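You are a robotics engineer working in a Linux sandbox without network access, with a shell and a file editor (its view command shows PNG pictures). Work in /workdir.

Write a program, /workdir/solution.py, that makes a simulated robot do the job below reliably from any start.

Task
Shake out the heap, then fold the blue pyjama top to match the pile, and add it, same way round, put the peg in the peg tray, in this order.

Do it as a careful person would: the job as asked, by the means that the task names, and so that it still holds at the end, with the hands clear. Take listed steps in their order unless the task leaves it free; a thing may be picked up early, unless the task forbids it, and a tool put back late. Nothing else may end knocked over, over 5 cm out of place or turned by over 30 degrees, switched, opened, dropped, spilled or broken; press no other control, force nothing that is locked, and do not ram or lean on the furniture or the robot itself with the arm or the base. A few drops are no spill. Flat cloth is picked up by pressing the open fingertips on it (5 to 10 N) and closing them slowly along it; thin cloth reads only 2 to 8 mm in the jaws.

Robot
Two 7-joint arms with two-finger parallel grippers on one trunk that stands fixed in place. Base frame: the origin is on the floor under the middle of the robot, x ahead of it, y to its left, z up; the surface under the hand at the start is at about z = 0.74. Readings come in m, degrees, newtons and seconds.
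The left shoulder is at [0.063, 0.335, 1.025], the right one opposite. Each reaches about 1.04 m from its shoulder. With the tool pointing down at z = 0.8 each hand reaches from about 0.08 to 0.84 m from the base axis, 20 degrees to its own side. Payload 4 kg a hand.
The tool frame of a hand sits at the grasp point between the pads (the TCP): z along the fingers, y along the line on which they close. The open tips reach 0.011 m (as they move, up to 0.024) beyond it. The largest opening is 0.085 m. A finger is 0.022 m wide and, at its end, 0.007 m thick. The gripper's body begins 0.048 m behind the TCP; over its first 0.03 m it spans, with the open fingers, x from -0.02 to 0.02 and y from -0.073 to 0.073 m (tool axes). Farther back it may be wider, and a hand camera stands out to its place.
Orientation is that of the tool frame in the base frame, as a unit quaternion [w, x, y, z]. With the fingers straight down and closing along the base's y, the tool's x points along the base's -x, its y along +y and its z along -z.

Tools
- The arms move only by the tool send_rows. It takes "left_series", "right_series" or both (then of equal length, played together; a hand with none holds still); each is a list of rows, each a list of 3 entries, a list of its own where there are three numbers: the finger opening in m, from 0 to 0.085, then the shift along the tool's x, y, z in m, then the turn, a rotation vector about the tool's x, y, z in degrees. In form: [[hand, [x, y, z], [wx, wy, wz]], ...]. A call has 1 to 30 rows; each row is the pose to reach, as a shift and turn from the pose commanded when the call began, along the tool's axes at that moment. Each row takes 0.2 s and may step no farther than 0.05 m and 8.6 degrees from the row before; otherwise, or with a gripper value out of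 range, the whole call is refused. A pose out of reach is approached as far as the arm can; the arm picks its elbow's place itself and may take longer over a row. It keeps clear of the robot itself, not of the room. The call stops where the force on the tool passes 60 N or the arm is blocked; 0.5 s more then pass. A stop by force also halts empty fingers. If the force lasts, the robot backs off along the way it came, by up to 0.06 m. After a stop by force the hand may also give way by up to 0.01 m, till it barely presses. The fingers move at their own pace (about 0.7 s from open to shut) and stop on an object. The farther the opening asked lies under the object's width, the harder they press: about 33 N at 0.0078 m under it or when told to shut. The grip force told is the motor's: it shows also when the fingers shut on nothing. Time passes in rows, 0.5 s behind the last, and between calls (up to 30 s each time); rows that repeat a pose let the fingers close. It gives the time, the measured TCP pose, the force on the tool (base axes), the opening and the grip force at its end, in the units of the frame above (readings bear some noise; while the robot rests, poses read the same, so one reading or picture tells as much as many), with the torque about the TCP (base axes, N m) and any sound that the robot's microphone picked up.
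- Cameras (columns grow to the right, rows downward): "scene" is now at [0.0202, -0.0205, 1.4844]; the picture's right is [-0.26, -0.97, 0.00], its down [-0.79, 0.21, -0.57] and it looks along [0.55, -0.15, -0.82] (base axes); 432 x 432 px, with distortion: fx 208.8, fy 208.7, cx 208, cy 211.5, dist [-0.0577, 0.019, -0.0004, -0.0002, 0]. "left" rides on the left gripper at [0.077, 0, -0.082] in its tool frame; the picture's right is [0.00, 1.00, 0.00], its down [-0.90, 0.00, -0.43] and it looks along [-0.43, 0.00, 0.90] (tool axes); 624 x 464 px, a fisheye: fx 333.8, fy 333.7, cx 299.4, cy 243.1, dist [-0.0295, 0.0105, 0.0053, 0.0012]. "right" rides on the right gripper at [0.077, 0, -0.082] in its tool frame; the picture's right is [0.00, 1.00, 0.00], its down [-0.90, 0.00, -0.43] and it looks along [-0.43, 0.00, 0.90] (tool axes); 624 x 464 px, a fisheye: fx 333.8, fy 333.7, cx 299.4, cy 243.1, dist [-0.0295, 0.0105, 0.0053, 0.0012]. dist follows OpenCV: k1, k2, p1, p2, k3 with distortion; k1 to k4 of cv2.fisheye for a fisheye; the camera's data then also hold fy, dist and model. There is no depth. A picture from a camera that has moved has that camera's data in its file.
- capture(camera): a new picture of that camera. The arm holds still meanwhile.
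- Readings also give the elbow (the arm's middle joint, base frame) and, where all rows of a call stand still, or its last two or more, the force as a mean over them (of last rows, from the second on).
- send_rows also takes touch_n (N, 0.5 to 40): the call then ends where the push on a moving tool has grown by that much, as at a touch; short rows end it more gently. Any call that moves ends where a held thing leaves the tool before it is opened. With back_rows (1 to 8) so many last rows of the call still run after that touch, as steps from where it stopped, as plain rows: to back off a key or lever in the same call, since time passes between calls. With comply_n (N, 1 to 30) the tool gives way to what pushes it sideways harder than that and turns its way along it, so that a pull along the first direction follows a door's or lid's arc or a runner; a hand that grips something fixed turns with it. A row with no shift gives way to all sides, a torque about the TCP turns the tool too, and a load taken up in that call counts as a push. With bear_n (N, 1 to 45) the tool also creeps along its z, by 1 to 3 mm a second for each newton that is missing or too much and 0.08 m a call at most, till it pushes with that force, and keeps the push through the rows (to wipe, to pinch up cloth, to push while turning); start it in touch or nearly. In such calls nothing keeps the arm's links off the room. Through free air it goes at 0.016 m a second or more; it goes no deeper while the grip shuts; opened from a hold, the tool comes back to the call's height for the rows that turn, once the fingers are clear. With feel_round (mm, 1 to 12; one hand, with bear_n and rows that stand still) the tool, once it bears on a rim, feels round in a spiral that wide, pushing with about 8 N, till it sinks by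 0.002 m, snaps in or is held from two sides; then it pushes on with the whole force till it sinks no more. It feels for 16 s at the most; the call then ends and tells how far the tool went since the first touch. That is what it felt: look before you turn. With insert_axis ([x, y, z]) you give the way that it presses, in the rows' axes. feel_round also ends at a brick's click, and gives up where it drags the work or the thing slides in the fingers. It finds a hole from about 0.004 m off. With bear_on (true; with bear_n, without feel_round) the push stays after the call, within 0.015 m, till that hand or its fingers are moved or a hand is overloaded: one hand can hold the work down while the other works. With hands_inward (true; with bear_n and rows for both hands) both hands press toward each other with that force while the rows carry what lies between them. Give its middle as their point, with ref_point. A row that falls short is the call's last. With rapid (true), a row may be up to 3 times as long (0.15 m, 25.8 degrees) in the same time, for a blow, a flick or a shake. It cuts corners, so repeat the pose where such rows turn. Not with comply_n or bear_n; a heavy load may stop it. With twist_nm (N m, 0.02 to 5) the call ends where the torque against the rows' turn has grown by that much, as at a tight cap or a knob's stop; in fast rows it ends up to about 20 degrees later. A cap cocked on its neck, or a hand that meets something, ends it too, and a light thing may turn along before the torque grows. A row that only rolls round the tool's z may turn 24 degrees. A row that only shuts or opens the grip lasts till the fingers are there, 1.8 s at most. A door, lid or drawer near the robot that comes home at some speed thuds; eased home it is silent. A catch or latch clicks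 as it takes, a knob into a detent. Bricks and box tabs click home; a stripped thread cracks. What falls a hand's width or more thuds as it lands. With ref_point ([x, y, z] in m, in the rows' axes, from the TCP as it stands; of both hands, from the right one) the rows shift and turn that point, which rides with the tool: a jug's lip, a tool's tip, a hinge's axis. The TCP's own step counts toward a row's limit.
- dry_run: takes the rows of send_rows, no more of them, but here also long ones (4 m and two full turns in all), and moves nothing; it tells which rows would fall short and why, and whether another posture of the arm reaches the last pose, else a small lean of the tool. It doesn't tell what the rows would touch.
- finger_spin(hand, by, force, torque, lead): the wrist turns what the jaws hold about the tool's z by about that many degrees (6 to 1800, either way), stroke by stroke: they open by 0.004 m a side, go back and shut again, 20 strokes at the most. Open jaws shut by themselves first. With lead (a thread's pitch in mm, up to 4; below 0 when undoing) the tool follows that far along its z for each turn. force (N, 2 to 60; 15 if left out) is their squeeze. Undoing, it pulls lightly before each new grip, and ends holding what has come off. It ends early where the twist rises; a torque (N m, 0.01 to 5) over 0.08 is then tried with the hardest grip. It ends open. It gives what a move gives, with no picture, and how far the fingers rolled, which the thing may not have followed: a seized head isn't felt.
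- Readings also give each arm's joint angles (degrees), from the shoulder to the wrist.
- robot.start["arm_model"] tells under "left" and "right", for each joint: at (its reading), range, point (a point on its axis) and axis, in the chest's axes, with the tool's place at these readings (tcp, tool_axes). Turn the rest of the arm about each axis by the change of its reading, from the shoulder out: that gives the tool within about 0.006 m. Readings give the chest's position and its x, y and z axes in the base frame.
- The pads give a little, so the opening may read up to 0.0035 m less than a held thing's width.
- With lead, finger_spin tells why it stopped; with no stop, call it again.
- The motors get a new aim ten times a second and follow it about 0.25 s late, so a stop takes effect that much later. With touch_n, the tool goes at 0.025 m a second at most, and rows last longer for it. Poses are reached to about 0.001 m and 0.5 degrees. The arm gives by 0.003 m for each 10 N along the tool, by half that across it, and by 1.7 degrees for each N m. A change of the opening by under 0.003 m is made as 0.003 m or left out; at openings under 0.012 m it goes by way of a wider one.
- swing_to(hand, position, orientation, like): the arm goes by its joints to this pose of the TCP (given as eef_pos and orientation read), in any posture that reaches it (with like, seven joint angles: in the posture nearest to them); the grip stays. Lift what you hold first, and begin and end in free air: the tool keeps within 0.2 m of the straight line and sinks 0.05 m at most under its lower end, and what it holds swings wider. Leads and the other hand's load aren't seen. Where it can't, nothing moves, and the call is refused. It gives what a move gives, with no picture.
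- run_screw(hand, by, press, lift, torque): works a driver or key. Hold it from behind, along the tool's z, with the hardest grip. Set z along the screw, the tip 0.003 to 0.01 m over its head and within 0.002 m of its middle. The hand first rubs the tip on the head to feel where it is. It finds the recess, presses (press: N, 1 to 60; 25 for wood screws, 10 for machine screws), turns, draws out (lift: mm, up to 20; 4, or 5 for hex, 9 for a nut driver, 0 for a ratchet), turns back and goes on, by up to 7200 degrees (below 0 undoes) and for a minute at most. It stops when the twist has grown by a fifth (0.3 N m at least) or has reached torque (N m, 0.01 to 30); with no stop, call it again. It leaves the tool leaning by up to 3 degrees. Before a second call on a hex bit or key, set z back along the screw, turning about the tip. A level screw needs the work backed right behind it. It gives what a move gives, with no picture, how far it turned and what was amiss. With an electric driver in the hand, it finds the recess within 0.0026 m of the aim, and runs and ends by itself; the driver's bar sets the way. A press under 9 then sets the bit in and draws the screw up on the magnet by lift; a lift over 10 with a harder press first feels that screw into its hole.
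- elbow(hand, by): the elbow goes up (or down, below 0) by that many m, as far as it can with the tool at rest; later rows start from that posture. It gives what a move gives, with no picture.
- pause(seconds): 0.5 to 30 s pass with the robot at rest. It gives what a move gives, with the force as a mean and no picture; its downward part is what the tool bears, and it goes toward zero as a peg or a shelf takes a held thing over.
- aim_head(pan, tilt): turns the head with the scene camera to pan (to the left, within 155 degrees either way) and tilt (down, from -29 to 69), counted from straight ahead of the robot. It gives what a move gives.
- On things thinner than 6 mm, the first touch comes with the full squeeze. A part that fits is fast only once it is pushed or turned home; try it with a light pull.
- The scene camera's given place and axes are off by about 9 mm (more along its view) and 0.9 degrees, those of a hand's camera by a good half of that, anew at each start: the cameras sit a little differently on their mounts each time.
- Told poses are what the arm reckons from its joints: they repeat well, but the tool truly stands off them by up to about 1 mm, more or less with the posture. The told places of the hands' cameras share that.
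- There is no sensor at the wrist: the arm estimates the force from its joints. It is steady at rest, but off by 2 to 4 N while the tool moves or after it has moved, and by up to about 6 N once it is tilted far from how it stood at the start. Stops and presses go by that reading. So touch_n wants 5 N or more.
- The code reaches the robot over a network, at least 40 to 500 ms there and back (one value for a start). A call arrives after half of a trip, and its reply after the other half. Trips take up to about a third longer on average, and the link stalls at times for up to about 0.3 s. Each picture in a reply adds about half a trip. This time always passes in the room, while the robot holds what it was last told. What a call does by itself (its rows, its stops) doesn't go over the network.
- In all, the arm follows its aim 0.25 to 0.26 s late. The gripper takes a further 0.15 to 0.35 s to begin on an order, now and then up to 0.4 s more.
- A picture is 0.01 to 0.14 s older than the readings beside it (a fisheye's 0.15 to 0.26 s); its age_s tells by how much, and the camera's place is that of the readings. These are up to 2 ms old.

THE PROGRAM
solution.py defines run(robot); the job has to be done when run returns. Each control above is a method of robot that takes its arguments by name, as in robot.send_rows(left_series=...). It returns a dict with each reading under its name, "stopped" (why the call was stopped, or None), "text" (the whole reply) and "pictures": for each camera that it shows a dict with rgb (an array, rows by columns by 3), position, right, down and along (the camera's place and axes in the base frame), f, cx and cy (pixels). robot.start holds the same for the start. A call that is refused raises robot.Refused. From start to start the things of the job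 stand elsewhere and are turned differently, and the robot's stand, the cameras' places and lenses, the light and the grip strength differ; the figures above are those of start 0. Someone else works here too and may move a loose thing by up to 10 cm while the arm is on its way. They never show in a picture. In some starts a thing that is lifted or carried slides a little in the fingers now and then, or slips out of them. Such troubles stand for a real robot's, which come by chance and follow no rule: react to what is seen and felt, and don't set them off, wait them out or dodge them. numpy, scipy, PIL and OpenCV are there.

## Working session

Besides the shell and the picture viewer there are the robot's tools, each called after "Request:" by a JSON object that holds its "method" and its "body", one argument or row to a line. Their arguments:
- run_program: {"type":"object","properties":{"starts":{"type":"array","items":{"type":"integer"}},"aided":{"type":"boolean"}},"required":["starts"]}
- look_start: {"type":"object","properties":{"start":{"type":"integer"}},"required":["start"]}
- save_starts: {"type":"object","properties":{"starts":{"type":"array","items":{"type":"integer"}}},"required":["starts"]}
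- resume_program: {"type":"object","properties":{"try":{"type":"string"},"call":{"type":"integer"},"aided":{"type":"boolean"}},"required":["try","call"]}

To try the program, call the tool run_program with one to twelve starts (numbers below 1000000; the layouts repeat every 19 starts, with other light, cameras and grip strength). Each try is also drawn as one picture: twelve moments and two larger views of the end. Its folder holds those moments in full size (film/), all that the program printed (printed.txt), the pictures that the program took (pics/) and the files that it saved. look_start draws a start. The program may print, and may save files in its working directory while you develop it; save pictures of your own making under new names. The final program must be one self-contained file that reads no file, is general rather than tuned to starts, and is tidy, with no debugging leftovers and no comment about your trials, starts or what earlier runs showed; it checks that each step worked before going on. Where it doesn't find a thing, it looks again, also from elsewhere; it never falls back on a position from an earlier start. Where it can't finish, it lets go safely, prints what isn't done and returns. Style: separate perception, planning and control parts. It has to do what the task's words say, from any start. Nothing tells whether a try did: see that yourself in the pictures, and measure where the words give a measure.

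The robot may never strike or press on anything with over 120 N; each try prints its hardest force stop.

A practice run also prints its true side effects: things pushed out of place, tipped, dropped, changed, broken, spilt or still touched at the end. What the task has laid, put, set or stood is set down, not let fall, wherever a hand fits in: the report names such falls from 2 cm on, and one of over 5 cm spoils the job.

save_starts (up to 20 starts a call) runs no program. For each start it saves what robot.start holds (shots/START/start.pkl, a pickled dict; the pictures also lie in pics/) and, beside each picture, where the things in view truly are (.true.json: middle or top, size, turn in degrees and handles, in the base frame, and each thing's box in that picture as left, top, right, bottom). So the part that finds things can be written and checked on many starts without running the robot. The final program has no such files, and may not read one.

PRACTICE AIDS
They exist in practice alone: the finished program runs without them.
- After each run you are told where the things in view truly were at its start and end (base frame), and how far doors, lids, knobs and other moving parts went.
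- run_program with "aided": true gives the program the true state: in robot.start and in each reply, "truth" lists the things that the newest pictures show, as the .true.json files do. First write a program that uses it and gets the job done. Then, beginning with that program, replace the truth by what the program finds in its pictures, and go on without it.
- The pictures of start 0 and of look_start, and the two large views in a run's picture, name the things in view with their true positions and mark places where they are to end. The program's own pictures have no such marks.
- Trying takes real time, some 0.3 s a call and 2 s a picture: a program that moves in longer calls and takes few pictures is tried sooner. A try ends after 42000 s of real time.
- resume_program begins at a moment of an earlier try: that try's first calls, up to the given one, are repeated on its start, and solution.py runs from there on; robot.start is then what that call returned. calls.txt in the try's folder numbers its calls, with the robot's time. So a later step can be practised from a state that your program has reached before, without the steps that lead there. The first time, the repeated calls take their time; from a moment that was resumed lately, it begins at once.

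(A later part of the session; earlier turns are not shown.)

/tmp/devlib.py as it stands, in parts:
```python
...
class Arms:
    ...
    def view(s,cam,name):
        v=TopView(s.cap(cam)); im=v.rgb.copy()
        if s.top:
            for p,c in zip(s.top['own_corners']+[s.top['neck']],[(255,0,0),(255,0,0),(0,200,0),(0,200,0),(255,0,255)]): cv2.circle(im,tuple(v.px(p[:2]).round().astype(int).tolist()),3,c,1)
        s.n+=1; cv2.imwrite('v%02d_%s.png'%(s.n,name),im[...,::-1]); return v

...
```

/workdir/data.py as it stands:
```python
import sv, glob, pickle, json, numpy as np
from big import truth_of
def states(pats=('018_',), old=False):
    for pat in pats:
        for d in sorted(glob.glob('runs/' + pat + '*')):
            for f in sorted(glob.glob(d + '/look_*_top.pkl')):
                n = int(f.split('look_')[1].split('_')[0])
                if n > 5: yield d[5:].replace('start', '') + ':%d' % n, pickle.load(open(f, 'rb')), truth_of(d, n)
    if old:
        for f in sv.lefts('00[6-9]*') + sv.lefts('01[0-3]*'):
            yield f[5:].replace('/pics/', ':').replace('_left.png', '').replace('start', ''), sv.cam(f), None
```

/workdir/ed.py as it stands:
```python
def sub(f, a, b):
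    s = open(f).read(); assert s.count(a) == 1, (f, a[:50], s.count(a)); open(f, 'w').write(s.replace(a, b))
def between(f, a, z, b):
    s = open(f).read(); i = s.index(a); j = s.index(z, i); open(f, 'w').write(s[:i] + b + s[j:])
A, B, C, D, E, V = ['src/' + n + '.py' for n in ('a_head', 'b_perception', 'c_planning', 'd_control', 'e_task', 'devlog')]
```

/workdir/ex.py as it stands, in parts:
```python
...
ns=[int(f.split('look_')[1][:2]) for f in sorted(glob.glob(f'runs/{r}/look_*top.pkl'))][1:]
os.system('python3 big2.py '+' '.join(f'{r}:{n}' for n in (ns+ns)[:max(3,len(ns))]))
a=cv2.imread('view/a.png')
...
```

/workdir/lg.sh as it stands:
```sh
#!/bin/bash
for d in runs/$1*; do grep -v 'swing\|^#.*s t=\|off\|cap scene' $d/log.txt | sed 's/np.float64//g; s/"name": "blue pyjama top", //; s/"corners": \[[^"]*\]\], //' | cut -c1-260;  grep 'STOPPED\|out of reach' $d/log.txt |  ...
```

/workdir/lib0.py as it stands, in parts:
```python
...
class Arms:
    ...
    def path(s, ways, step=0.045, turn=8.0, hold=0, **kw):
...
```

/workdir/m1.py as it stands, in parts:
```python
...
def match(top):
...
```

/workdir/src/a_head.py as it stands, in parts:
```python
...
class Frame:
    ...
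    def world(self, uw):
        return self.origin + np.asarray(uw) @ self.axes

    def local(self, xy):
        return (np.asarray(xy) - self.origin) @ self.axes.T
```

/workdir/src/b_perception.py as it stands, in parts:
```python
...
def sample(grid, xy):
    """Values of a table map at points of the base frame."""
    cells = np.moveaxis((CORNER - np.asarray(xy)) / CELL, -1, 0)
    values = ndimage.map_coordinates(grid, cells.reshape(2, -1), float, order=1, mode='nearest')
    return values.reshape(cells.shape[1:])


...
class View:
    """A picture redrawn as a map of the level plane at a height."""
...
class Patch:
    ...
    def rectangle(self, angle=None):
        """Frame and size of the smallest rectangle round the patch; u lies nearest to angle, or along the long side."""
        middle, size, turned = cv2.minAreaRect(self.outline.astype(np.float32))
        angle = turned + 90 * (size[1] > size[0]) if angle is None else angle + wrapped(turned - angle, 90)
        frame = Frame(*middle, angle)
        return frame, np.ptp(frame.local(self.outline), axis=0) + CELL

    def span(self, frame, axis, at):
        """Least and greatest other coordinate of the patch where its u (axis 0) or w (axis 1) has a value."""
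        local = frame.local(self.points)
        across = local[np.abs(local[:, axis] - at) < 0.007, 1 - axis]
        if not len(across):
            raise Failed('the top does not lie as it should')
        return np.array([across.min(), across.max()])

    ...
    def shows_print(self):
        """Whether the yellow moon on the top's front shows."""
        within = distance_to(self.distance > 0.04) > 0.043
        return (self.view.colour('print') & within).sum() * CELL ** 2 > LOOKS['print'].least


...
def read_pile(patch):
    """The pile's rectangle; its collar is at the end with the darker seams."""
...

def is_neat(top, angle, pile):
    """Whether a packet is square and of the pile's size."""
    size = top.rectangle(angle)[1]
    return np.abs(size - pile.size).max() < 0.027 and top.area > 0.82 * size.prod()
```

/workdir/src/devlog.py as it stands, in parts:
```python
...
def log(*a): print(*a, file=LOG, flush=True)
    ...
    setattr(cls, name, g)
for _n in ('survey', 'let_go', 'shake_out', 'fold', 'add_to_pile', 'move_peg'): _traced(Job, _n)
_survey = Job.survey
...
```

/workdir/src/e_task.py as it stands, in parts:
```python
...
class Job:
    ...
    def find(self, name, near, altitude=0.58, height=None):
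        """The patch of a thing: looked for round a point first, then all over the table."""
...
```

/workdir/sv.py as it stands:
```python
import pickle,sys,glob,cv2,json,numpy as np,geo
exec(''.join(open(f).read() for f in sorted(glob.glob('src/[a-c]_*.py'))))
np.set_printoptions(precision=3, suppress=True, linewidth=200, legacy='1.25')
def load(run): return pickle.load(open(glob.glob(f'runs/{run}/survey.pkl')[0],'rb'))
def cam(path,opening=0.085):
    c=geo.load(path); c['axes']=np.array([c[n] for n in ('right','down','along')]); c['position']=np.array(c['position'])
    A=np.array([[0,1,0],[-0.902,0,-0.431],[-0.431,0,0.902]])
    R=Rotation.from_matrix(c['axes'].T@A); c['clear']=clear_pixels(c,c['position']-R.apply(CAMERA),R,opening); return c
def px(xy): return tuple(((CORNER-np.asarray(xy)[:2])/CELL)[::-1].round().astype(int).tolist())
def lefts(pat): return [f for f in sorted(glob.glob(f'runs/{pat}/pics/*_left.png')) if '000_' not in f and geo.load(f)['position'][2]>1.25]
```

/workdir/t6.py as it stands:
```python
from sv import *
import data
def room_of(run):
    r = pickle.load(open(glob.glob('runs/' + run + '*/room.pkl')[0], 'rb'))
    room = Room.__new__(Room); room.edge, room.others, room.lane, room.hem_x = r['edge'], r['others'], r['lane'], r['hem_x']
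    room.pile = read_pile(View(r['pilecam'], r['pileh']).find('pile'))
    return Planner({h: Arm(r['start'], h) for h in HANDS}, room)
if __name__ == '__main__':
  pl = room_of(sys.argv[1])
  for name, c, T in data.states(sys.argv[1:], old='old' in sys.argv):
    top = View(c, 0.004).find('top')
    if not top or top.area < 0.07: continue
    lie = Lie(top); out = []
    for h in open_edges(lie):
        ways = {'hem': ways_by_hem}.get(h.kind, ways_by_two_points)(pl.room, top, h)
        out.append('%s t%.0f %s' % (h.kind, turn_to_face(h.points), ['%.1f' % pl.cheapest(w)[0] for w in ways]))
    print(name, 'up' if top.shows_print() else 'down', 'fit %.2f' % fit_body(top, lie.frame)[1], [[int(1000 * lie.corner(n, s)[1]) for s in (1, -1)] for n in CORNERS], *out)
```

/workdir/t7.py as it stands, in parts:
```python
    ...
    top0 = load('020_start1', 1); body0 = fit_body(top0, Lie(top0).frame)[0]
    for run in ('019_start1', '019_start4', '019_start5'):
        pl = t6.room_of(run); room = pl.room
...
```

```bash
cd /workdir && cp -r src old/src_025 && python3 - <<'E'
from ed import *
s=open(B).read(); i=s.index("def is_neat(")
open(B,'w').write(s[:i]+'''def neckline(top, frame, size):
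    """Where on a packet the curved seam of the collar has its lowest point (u, w), and how dark it is."""
    darkness = cv2.GaussianBlur(top.view.light, (0, 0), 3) - top.view.light
    across = np.linspace(-0.05, 0.05, 31)
    seam = np.c_[0.07 - np.sqrt(0.07 ** 2 - across ** 2), across]
    places = np.array(list(product(size[0] / 2 - np.arange(0.035, 0.11, 0.002), np.arange(-0.04, 0.041, 0.002))))
    scores = sample(darkness * (top.distance < -0.008), frame.world(places[:, None] + seam)).clip(-0.1, 0.1).mean(1)
    return places[scores.argmax()], scores.max()


def is_square(top, angle, pile):
    """Whether a packet has straight edges and the pile's size."""
    frame, size = top.rectangle(angle)
    sides = np.abs([top.span(frame, 0, u) for u in np.linspace(-0.4, 0.35, 16) * size[0]])
    return np.abs(size - pile.size).max() < 0.024 and top.area > 0.84 * size.prod() and (sides - np.median(sides, 0)).max() < 0.014


def is_neat(top, pile):
    """Whether the packet on the pile is square and shows its front, with the collar in the middle of its end."""
    frame, size = top.rectangle(pile.frame.angle)
    (u, w), darkness = neckline(top, frame, size)
    return is_square(top, frame.angle, pile) and top.shows_print() and darkness > 0.025 and abs(w) < 0.015 and u > size[0] / 2 - 0.088


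''')
E
cat > t9.py <<'E'
"""t9.py RUN:n ... or prefixes: neatness of packets on the pile"""
from sv import *
import t6,re,os
items=[]
for a in sys.argv[1:]:
    if ':' in a: items.append(a.split(':')); continue
    for d in sorted(glob.glob('runs/'+a+'*')):
        on=False
        for l in open(d+'/log.txt'):
            if l.startswith('==='): on='add_to_pile' in l
            m=re.match(r'LOOK (\d+) top',l)
            if on and m: items.append((os.path.basename(d),m.group(1)))
for run,n in items:
    rr=run if os.path.exists(f'runs/{run}/room.pkl') else '019_start1'
    pile=t6.room_of(rr).room.pile
    ps=[f for f in sorted(glob.glob(f'runs/{run}/look_*_pile.pkl')) if int(f.split('look_')[1].split('_')[0])<int(n)]
    if ps: pile=read_pile(View(pickle.load(open(ps[-1],'rb')),pile.patch.view.height).find('pile'))
    top=View(pickle.load(open(f'runs/{run}/look_{int(n):02d}_top.pkl','rb')),pile.height+0.015).find('top')
    frame,size=top.rectangle(pile.frame.angle); (u,w),dk=neckline(top,frame,size)
    sides = np.abs([top.span(frame, 0, x) for x in np.linspace(-0.4, 0.35, 16) * size[0]])
    e=pile.frame.local(top.outline); e=np.r_[e.min(0)+pile.size/2,e.max(0)-pile.size/2]
    print(f'{run}:{n}',size,'turn %.0f'%(frame.angle-pile.frame.angle),'fill %.2f'%(top.area/size.prod()),'bulge',(sides-np.median(sides,0)).max(0),'neck depth %.3f w %.3f dark %.3f'%(size[0]/2-u,w,dk),'edges',(e*1000).round().astype(int),is_neat(top,pile))
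os.system('python3 big2.py '+' '.join(f'{r}:{n}:0.065' for r,n in items[-12:]))
E
python3 t9.py 019_start1 024 025
```

```text
019_start1:16 [0.216 0.194] turn 1 fill 0.90 bulge [0.002 0.003] neck depth 0.067 w -0.010 dark 0.039 edges [ 4 -2 -5  5] True
024_start1:5 [0.222 0.202] turn 1 fill 0.91 bulge [0.002 0.004] neck depth 0.055 w 0.010 dark 0.047 edges [13 -4 11 12] True
025_start24:19 [0.227 0.2  ] turn 5 fill 0.85 bulge [0.012 0.   ] neck depth 0.061 w 0.022 dark 0.056 edges [-3 -4 -3 13] False
025_start30:18 [0.228 0.219] turn 3 fill 0.81 bulge [0.015 0.002] neck depth 0.055 w 0.032 dark 0.061 edges [  4 -31   4   0] False
025_start34:16 [0.226 0.187] turn 1 fill 0.91 bulge [0.004 0.003] neck depth 0.055 w 0.000 dark 0.046 edges [-1  2  1  3] True
025_start42:18 [0.223 0.228] turn 0 fill 0.85 bulge [0.008 0.002] neck depth 0.059 w 0.012 dark 0.049 edges [  4 -24   2  16] False
```

```bash
cd /workdir && ls && wc -l src/*.py && cat build.sh && cat src/a_head.py src/b_perception.py
```

```text
__pycache__
big.py
big2.py
build.sh
data.py
ed.py
ev.sh
ex.py
flat.py
geo.py
kin.py
lg.sh
lib0.py
looks.py
m1.py
m1.txt
m2.txt
mkexp.py
mock.py
mock2.py
old
pics
runs
sheet.py
shots
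solution.py
src
start0
sv.py
t1.py
t2.py
t3.py
t4.py
t5.py
t6.py
t7.py
t8.py
t9.py
view
zoom.py
   84 src/a_head.py
  303 src/b_perception.py
  374 src/c_planning.py
  206 src/d_control.py
  100 src/devlog.py
    5 src/devtail.py
  239 src/e_task.py
   30 src/exp1.py
   31 src/exp2.py
   13 src/exp3.py
   13 src/exproom.py
   11 src/run_survey.py
 1409 total
#!/bin/bash
# build.sh [final | dev [runfile]]
cd /workdir
if [ "$1" = final ]; then cat src/[a-f]_*.py > solution.py
else cat src/[a-f]_*.py src/devlog.py $2 src/devtail.py > solution.py; fi
python3 -m py_compile solution.py && wc -l solution.py
"""Shake out the blue pyjama top, fold it, add it to the pile, then put the peg in its tray.

The top is lifted, shaken and dragged out on the table until its hem shows. Held by the hem it is
laid flat on its front, collar toward the robot. Both sides are folded in and the hem is folded up
to the collar. Carrying the packet by its fold turns it over, so it reaches the pile front up.

Lengths are in m, angles in degrees; a height is counted from the table top.
"""
from collections import namedtuple
from contextlib import suppress
from itertools import product

import cv2
import numpy as np
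from scipy import ndimage, optimize
from scipy.spatial import cKDTree
from scipy.spatial.transform import Rotation

HANDS = ('left', 'right')
SIDE = {'left': 1, 'right': -1}
TABLE_Z = 0.74
UP = np.array([0.0, 0.0, 1.0])
OPEN = 0.085
TIP = 0.024                                # the nearly shut fingertips reach this far beyond the TCP
EDGE_PINCH = 0.028, 0.009                  # jaw opening, and distance inside the cloth's edge, to take just that edge
CAMERA = np.array([0.077, 0.0, -0.082])    # a hand camera's place in the tool frame

# The cut of half a pyjama top lying flat: u runs from the hem to the collar, w across.
CORNERS = {'hem': (0.0, 0.155), 'cuff': (0.325, 0.24), 'shoulder': (0.395, 0.138)}
CUT = {'hem': [(0.0, 0.0), CORNERS['hem']],
       'side': [CORNERS['hem'], (0.1, 0.159), (0.26, 0.161)],
       'armpit': [(0.265, 0.161), (0.25, 0.19)],
       'cuff': [(0.25, 0.19), CORNERS['cuff']],
       'sleeve': [CORNERS['cuff'], CORNERS['shoulder']],
       'shoulder': [CORNERS['shoulder'], (0.443, 0.055)],
       'collar': [(0.443, 0.055), (0.432, 0.028), (0.43, 0.0)]}


class Failed(Exception):
    """A step did not work; the text says what went wrong."""


def unit(degrees):
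    return np.array([np.cos(np.radians(degrees)), np.sin(np.radians(degrees))])


def heading(vector):
    return np.degrees(np.arctan2(vector[1], vector[0]))


def wrapped(degrees, period=360):
    return (degrees + period / 2) % period - period / 2


def length(vectors):
    return np.linalg.norm(vectors, axis=-1)


def above(xy, height):
    return np.r_[xy, TABLE_Z + height]


def spaced(line, step):
    """Points at even steps along a polyline."""
    line = np.asarray(line, float)
    way = np.r_[0, np.cumsum(length(np.diff(line, axis=0)))]
    stops = np.linspace(0, way[-1], int(way[-1] / step) + 1)
    return np.stack([np.interp(stops, way, column) for column in line.T], 1)


class Frame:
    """An origin on the table with axes u and w; u points along angle, w to the left of it."""

    def __init__(self, x, y, angle):
        self.origin, self.angle = np.array([x, y]), angle
        self.axes = np.array([unit(angle), unit(angle + 90)])

    def world(self, uw):
        return self.origin + np.asarray(uw) @ self.axes

    def local(self, xy):
        return (np.asarray(xy) - self.origin) @ self.axes.T


# ------------------------------------------------------------------------------------ perception

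CELL, GRID, CORNER = 0.002, (500, 750), np.array([1.05, 0.7])
GRID_XY = CORNER - np.indices(GRID).transpose(1, 2, 0) * CELL

# What a thing looks like: a test on its red and blue (see View), its least and largest area, its outline's height.
Looks = namedtuple('Looks', 'test least most height')
LOOKS = {'top': Looks(lambda red, blue: (blue - red > 0.42) & (blue > -0.28 * red), 0.006, 0.3, 0.004),
         'pile': Looks(lambda red, blue: (blue < -0.2) & (red < -0.3 * blue) & (red > -0.3), 0.006, 0.1, 0.04),
         'peg': Looks(lambda red, blue: (red > 0.35) & (blue > -0.2), 0.0002, 0.003, 0.012),
         'tray': Looks(lambda red, blue: (red < -0.6) & (np.abs(blue) < -0.28 * red), 0.002, 0.03, 0.03),
         'print': Looks(lambda red, blue: (blue < -0.12) & (red < 0.05), 0.0001, 0.005, 0.004)}

Pile = namedtuple('Pile', 'frame size height patch')    # u points to the collar


def sample(grid, xy):
    """Values of a table map at points of the base frame."""
    cells = np.moveaxis((CORNER - np.asarray(xy)) / CELL, -1, 0)
    values = ndimage.map_coordinates(grid, cells.reshape(2, -1), float, order=1, mode='nearest')
    return values.reshape(cells.shape[1:])


def distance_to(mask):
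    return cv2.distanceTransform((~mask).astype(np.uint8), cv2.DIST_L2, cv2.DIST_MASK_PRECISE).clip(0, 1000) * CELL


def project(camera, points):
    """Pixels at which a fisheye camera shows points."""
    x, y, z = np.moveaxis((points - camera['position']) @ camera['axes'].T, -1, 0)
    radius = np.hypot(x, y) + 1e-9
    angle = np.arctan2(radius, z)
    scale = angle * (1 + sum(k * angle ** (2 * n + 2) for n, k in enumerate(camera['dist']))) / radius
    return np.stack([camera['f'] * x * scale + camera['cx'], camera['fy'] * y * scale + camera['cy']], -1)


def clear_pixels(camera, position, rotation, opening):
    """The part of a hand camera's picture that the lens covers and the gripper leaves free."""
    clear = np.zeros(camera['rgb'].shape[:2], np.uint8)
    cv2.circle(clear, (round(camera['cx']), round(camera['cy'])), round(camera['f']), 1, -1)
    clear[:3] = clear[-3:] = clear[:, :3] = clear[:, -3:] = 0
    finger = (-0.016, 0.016), (opening / 2 - 0.006, opening / 2 + 0.014), (-0.035, 0.028 - 0.14 * opening)
    linkage = (-0.02, 0.022), (opening / 4, 0.08), (-0.06, -0.018)
    body = (-0.03, 0.03), (0.0, 0.04), (-0.07, -0.04)
    for (xs, ys, zs), side in product((finger, linkage, body), (1, -1)):
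        pixels = project(camera, position + rotation.apply(list(product(xs, side * np.linspace(*ys, 4), zs))))
        cv2.fillConvexPoly(clear, cv2.convexHull(pixels.astype(np.int32)), 0)
    return clear


def remounted(camera, error):
    """The camera's data with a shift and a turn along its own axes put right."""
    return {**camera, 'position': camera['position'] + error[:3] @ camera['axes'],
            'axes': Rotation.from_rotvec(error[3:]).as_matrix() @ camera['axes']}


class View:
    """A picture redrawn as a map of the level plane at a height."""

    def __init__(self, camera, height):
        self.camera, self.height = camera, height
        pixels = project(camera, np.dstack([GRID_XY, np.full(GRID, TABLE_Z + height)])).astype(np.float32)
        self.rgb = cv2.remap(camera['rgb'], pixels, None, cv2.INTER_LINEAR)
        self.seen = cv2.remap(camera['clear'], pixels, None, cv2.INTER_NEAREST) > 0
        red, green, blue = np.log(cv2.GaussianBlur(self.rgb.astype(np.float32), (0, 0), 0.8) + 4).transpose(2, 0, 1)
        red, blue = red - green, blue - green
        table = self.seen & (np.abs(red - 0.07) < 0.2) & (np.abs(blue + 0.1) < 0.22)
        table &= length(GRID_XY - camera['position'][:2]) < 0.45
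        if table.sum() < 500:
            raise Failed('the camera does not show the table')
        table &= green >= np.percentile(green[table], 60)
        # Brightness and colour as log ratios to the table top, which cancels the light's cast.
        self.light, self.red, self.blue = (c - np.median(c[table]) for c in (green, red, blue))

    def colour(self, name):
        mask = LOOKS[name].test(self.red, self.blue) & self.seen & (self.light > -2.3)
        gap = 9 if name == 'peg' else 3    # the peg's spring parts its colour in two
        return cv2.morphologyEx(cv2.medianBlur(mask.astype(np.uint8), 3), cv2.MORPH_CLOSE, np.ones((gap, gap))) > 0

    def find(self, name):
        """The largest patch that looks like the thing, or None."""
        contours = cv2.findContours(self.colour(name).astype(np.uint8), cv2.RETR_EXTERNAL, cv2.CHAIN_APPROX_NONE)[0]
        contours = [c for c in contours if LOOKS[name].least < cv2.contourArea(c) * CELL ** 2 < LOOKS[name].most]
        return Patch(self, max(contours, key=cv2.contourArea)) if contours else None

    def still_shows(self, name, patch):
        """Whether a thing lies where an earlier view had it, as far as this view reaches."""
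        now = self.colour(name)
        return now.sum() > 0.2 * len(patch.points) and (patch.distance[now] < 0.007).mean() > 0.9

    def table_edge(self):
        """Points along the near edge of the table; none if it does not show."""
        usable = distance_to(~self.seen) > 0.01
        drop = -np.gradient(cv2.GaussianBlur(np.exp(self.light), (0, 0), 1.5), axis=0) * usable
        share = (ndimage.maximum_filter1d(drop, 7, axis=0) > 0.03).sum(1) / np.maximum(usable.sum(1), 120)
        if share[:-16].max() < 0.7:
            return np.zeros((0, 2))
        first = np.argmax(share > 0.7)
        band = drop[first:first + 14]
        columns = np.flatnonzero(band.max(0) > 0.03)
        rows = first + band.argmax(0)[columns]
        before, peak, after = (drop[rows + k, columns] for k in (-1, 0, 1))
        rows = rows + np.clip(0.5 * (before - after) / (before - 2 * peak + after - 1e-9), -1, 1)
        points = CORNER - np.c_[rows, columns] * CELL
        return points[np.abs(points[:, 0] - np.median(points[:, 0])) < 0.004]

    def sharp_outlines(self):
        """Where things with long, crisp outlines stand; shadows are softer."""
        slope = np.hypot(*np.gradient(cv2.GaussianBlur(self.light, (0, 0), 1.0)))
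        crisp = slope - cv2.GaussianBlur(slope, (0, 0), 4) > 0.012
        labels, _ = ndimage.label(crisp & (distance_to(~self.seen) > 0.01), np.ones((3, 3)))
        return (np.bincount(labels.ravel())[labels] > 80) & (labels > 0)


class Patch:
    """The area that one thing covers in a view. Its outline runs anticlockwise in steps of CELL."""

    def __init__(self, view, contour):
        self.view = view
        self.mask = cv2.drawContours(np.zeros(GRID, np.uint8), [contour], -1, 1, -1) > 0
        line = ndimage.gaussian_filter1d(CORNER - contour[:, 0, ::-1] * CELL, 1.2, axis=0, mode='wrap')
        self.outline = spaced(np.vstack([line, line[:1]]), CELL)[:-1]
        self.points = GRID_XY[self.mask]
        self.middle = self.points.mean(0)
        self.area = len(self.points) * CELL ** 2
        self.distance = distance_to(self.mask) - distance_to(~self.mask)
        self.cut_off = GRID_XY[~view.seen & (self.distance < 0.005)]
        self.whole = not len(self.cut_off)

    def better_viewpoint(self):
        """The middle of the patch, reckoning with more of it where the view cuts it off."""
        middle = (self.outline.min(0) + self.outline.max(0)) / 2
        return middle if self.whole else middle + 0.04 * unit(heading(self.cut_off.mean(0) - middle))

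    def rectangle(self, angle=None):
        """Frame and size of the smallest rectangle round the patch; u lies nearest to angle, or along the long side."""
        middle, size, turned = cv2.minAreaRect(self.outline.astype(np.float32))
        angle = turned + 90 * (size[1] > size[0]) if angle is None else angle + wrapped(turned - angle, 90)
        frame = Frame(*middle, angle)
        return frame, np.ptp(frame.local(self.outline), axis=0) + CELL

    def span(self, frame, axis, at):
        """Least and greatest other coordinate of the patch where its u (axis 0) or w (axis 1) has a value."""
        local = frame.local(self.points)
        across = local[np.abs(local[:, axis] - at) < 0.007, 1 - axis]
        if not len(across):
            raise Failed('the top does not lie as it should')
        return np.array([across.min(), across.max()])

    def inside(self, xy, radius):
        """Middle of the part of the patch that lies round a point of its outline."""
        return self.points[length(self.points - xy) < radius].mean(0)

    def tips(self, widest):
        """Indices of the outline's outward corners that are sharper than widest."""
        back, ahead = (np.roll(self.outline, k, 0) - self.outline for k in (15, -15))
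        angles = ndimage.gaussian_filter1d((heading(back.T) - heading(ahead.T)) % 360, 1, mode='wrap')
        return np.flatnonzero((angles == ndimage.minimum_filter1d(angles, 17, mode='wrap')) & (angles < widest))

    def stitched(self):
        """For each point of the outline, whether a dark line of stitches runs just inside it."""
        inward = unit(heading((np.roll(self.outline, -6, 0) - np.roll(self.outline, 6, 0)).T) + 90).T
        light = sample(self.view.light, self.outline[:, None] + inward[:, None] * np.arange(0.005, 0.028, 0.001)[:, None])
        light = ndimage.uniform_filter1d(light, 15, axis=0, mode='wrap')
        return (np.minimum(light[:, :-10], light[:, 10:]) - light[:, 5:-5]).max(1) > 0.03

    def shows_print(self):
        """Whether the yellow moon on the top's front shows."""
        within = distance_to(self.distance > 0.04) > 0.043
        return (self.view.colour('print') & within).sum() * CELL ** 2 > LOOKS['print'].least


def mount_error(cameras, name):
    """How a hand camera truly sits on its mount.

    All pictures must agree on the table's edge, and the last two, taken from one point half a turn
    apart, also on the middle of a thing.
    """
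    def seen_anew(camera, error, xy, height):
        rays = (np.c_[xy, np.full(len(xy), TABLE_Z + height)] - camera['position']) @ camera['axes'].T
        camera = remounted(camera, error)
        rays = rays @ camera['axes']
        return (camera['position'] + rays * (TABLE_Z + height - camera['position'][2]) / rays[:, 2:])[:, :2]

    def misfits(error):
        parts = [error / [0.005, 0.005, 0.01, 0.007, 0.007, 0.005]]
        if edges:
            x = np.concatenate([seen_anew(camera, error, points, 0)[:, 0] for camera, points in edges])
            parts.append((x - x.mean()) / 0.002)
        if all(patch and patch.whole for patch in pair):
            first, second = (seen_anew(p.view.camera, error, p.middle[None], p.view.height)[0] for p in pair)
            parts.append((first - second) / 0.0005)
        return np.concatenate(parts)

    edges = [(camera, View(camera, 0).table_edge()) for camera in cameras]
    edges = [(camera, points[::len(points) // 12]) for camera, points in edges if len(points) > 50]
    pair = [View(camera, LOOKS[name].height).find(name) for camera in cameras[-2:]]
    return optimize.least_squares(misfits, np.zeros(6), x_scale=0.01, loss='soft_l1').x


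def outline_height(first, second):
    """The height at which two views from different places agree on the middle of a thing."""
    slopes = [(p.view.camera['position'][:2] - p.middle) / (p.view.camera['position'][2] - TABLE_Z - p.view.height)
              for p in (first, second)]
    closing = slopes[0] - slopes[1]
    return first.view.height + (second.middle - first.middle) @ closing / (closing @ closing)


def read_pile(patch):
    """The pile's rectangle; its collar is at the end with the darker seams."""
    frame, size = patch.rectangle()
    seams = np.abs(patch.view.light - cv2.GaussianBlur(patch.view.light, (0, 0), 3))
    spots = np.array(list(product(np.linspace(0.2, 0.38, 20), np.linspace(-0.25, 0.25, 30)))) * size
    ahead, behind = (sample(seams, frame.world(spots * end)).mean() for end in (1, -1))
    frame = Frame(*frame.origin, wrapped(frame.angle + 180 * (behind > ahead)))
    return Pile(frame, size, patch.view.height + 0.01, patch)


class Lie:
    """How the top lies: its cut is put over it where most of their outlines, and the stitches along them, agree."""

    def __init__(self, top):
        self.top = top
        cut, along, seams = [], [], []
        for (name, line), side in product(CUT.items(), (1, -1)):
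            points = spaced(line, 0.009) @ (1, 1j * side)    # points and turns of the plane as complex numbers
            cut += list((points[1:] + points[:-1]) / 2)
            along += list(-side * np.diff(points) / abs(np.diff(points)))
            seams += [name in ('hem', 'cuff', 'collar')] * (len(points) - 1)
        cut, along, seams = np.array(cut), np.array(along), np.array(seams)
        outline = top.outline @ (1, 1j)
        ahead = np.exp(1j * np.angle(np.roll(outline, -5) - np.roll(outline, 5)))
        turns = ahead[::7, None] / along[::2]
        origins, turns = (outline[::7, None] - turns * cut[::2]).reshape(-1, 1), turns.reshape(-1, 1)

        gaps, near = self.nearest(outline, origins + turns * cut)
        agreement = np.exp(-(gaps / 0.012) ** 2) * np.maximum(0, (turns * along / ahead[near]).real) ** 4
        agreement *= np.where(top.stitched()[near], np.where(seams, 2, 0.3), np.where(seams, 0.5, 1))
        local = (outline[::7] - origins) / turns
        gaps, near = self.nearest(cut, local)
        beyond = np.clip(gaps / 0.04 - 0.4, 0, 1) * (((local - cut[near]) / along[near]).imag < 0)
        best = np.argmax(agreement.sum(1) - 1.5 * beyond.sum(1))
        self.frame = Frame(origins[best, 0].real, origins[best, 0].imag, np.degrees(np.angle(turns[best, 0])))

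    @staticmethod
    def nearest(points, queries):
        return cKDTree(np.c_[points.real, points.imag]).query(np.stack([queries.real, queries.imag], -1))

    def corner(self, name, side):
        """The outline's point nearest to where a corner of the cut belongs, and how far from there it is."""
        gaps = length(self.top.outline - self.frame.world(np.multiply(CORNERS[name], (1, side))))
        return self.top.outline[gaps.argmin()], gaps.min()

    def shows(self, name, side, within):
        """The share of an edge of the cut that lies on the outline."""
        return (np.abs(sample(self.top.distance, self.frame.world(spaced(CUT[name], 0.01) * (1, side)))) < within).mean()


def fit_body(top, guess, folded=0):
    """Fit the cut closely, but for the sleeves and a side that is folded in. Gives its frame and how well its worst part fits."""
    def gaps(pose, points):
        shear, stretch = pose[3:]
        return sample(top.distance, Frame(*pose[:3]).world(points @ [[1 + stretch, 0], [shear, 1]]))

    lines = CUT['hem'], CUT['side'], CUT['shoulder'] + CUT['collar']
    parts = [spaced(line, step) * (1, side) for line, step in zip(lines, (0.01, 0.012, 0.004)) for side in (1, -1)]
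    parts = [part[part[:, 1] * folded < 0.07] for part in parts]
    start, units, points = np.r_[guess.origin, guess.angle, 0, 0], np.array([0.01, 0.01, 3, 0.03, 0.02]), np.vstack(parts)
    pose = start + units * optimize.least_squares(lambda change: np.r_[gaps(start + units * change, points), 0.005 * change[3:]],
                                                  np.zeros(5), loss='soft_l1', f_scale=0.005).x
    return Frame(*pose[:3]), min((np.abs(gaps(pose, part)) < 0.015).mean() for part in parts if len(part)) * (pose[4] > -0.07)


def outer_tips(top):
    """Corners of the outline, those that stick out most first."""
    tips = top.outline[top.tips(120)]
    return sorted(tips if len(tips) else top.outline, key=lambda tip: -length(tip - top.middle))


def neckline(top, frame, size):
    """Where on a packet the curved seam of the collar has its lowest point (u, w), and how dark it is."""
    darkness = cv2.GaussianBlur(top.view.light, (0, 0), 3) - top.view.light
    across = np.linspace(-0.05, 0.05, 31)
    seam = np.c_[0.07 - np.sqrt(0.07 ** 2 - across ** 2), across]
    places = np.array(list(product(size[0] / 2 - np.arange(0.035, 0.11, 0.002), np.arange(-0.04, 0.041, 0.002))))
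    scores = sample(darkness * (top.distance < -0.008), frame.world(places[:, None] + seam)).clip(-0.1, 0.1).mean(1)
    return places[scores.argmax()], scores.max()


def is_square(top, angle, pile):
    """Whether a packet has straight edges and the pile's size."""
    frame, size = top.rectangle(angle)
    sides = np.abs([top.span(frame, 0, u) for u in np.linspace(-0.4, 0.35, 16) * size[0]])
    return np.abs(size - pile.size).max() < 0.024 and top.area > 0.84 * size.prod() and (sides - np.median(sides, 0)).max() < 0.014


def is_neat(top, pile):
    """Whether the packet on the pile is square and shows its front, with the collar in the middle of its end."""
    frame, size = top.rectangle(pile.frame.angle)
    (u, w), darkness = neckline(top, frame, size)
    return is_square(top, frame.angle, pile) and top.shows_print() and darkness > 0.025 and abs(w) < 0.015 and u > size[0] / 2 - 0.088
```

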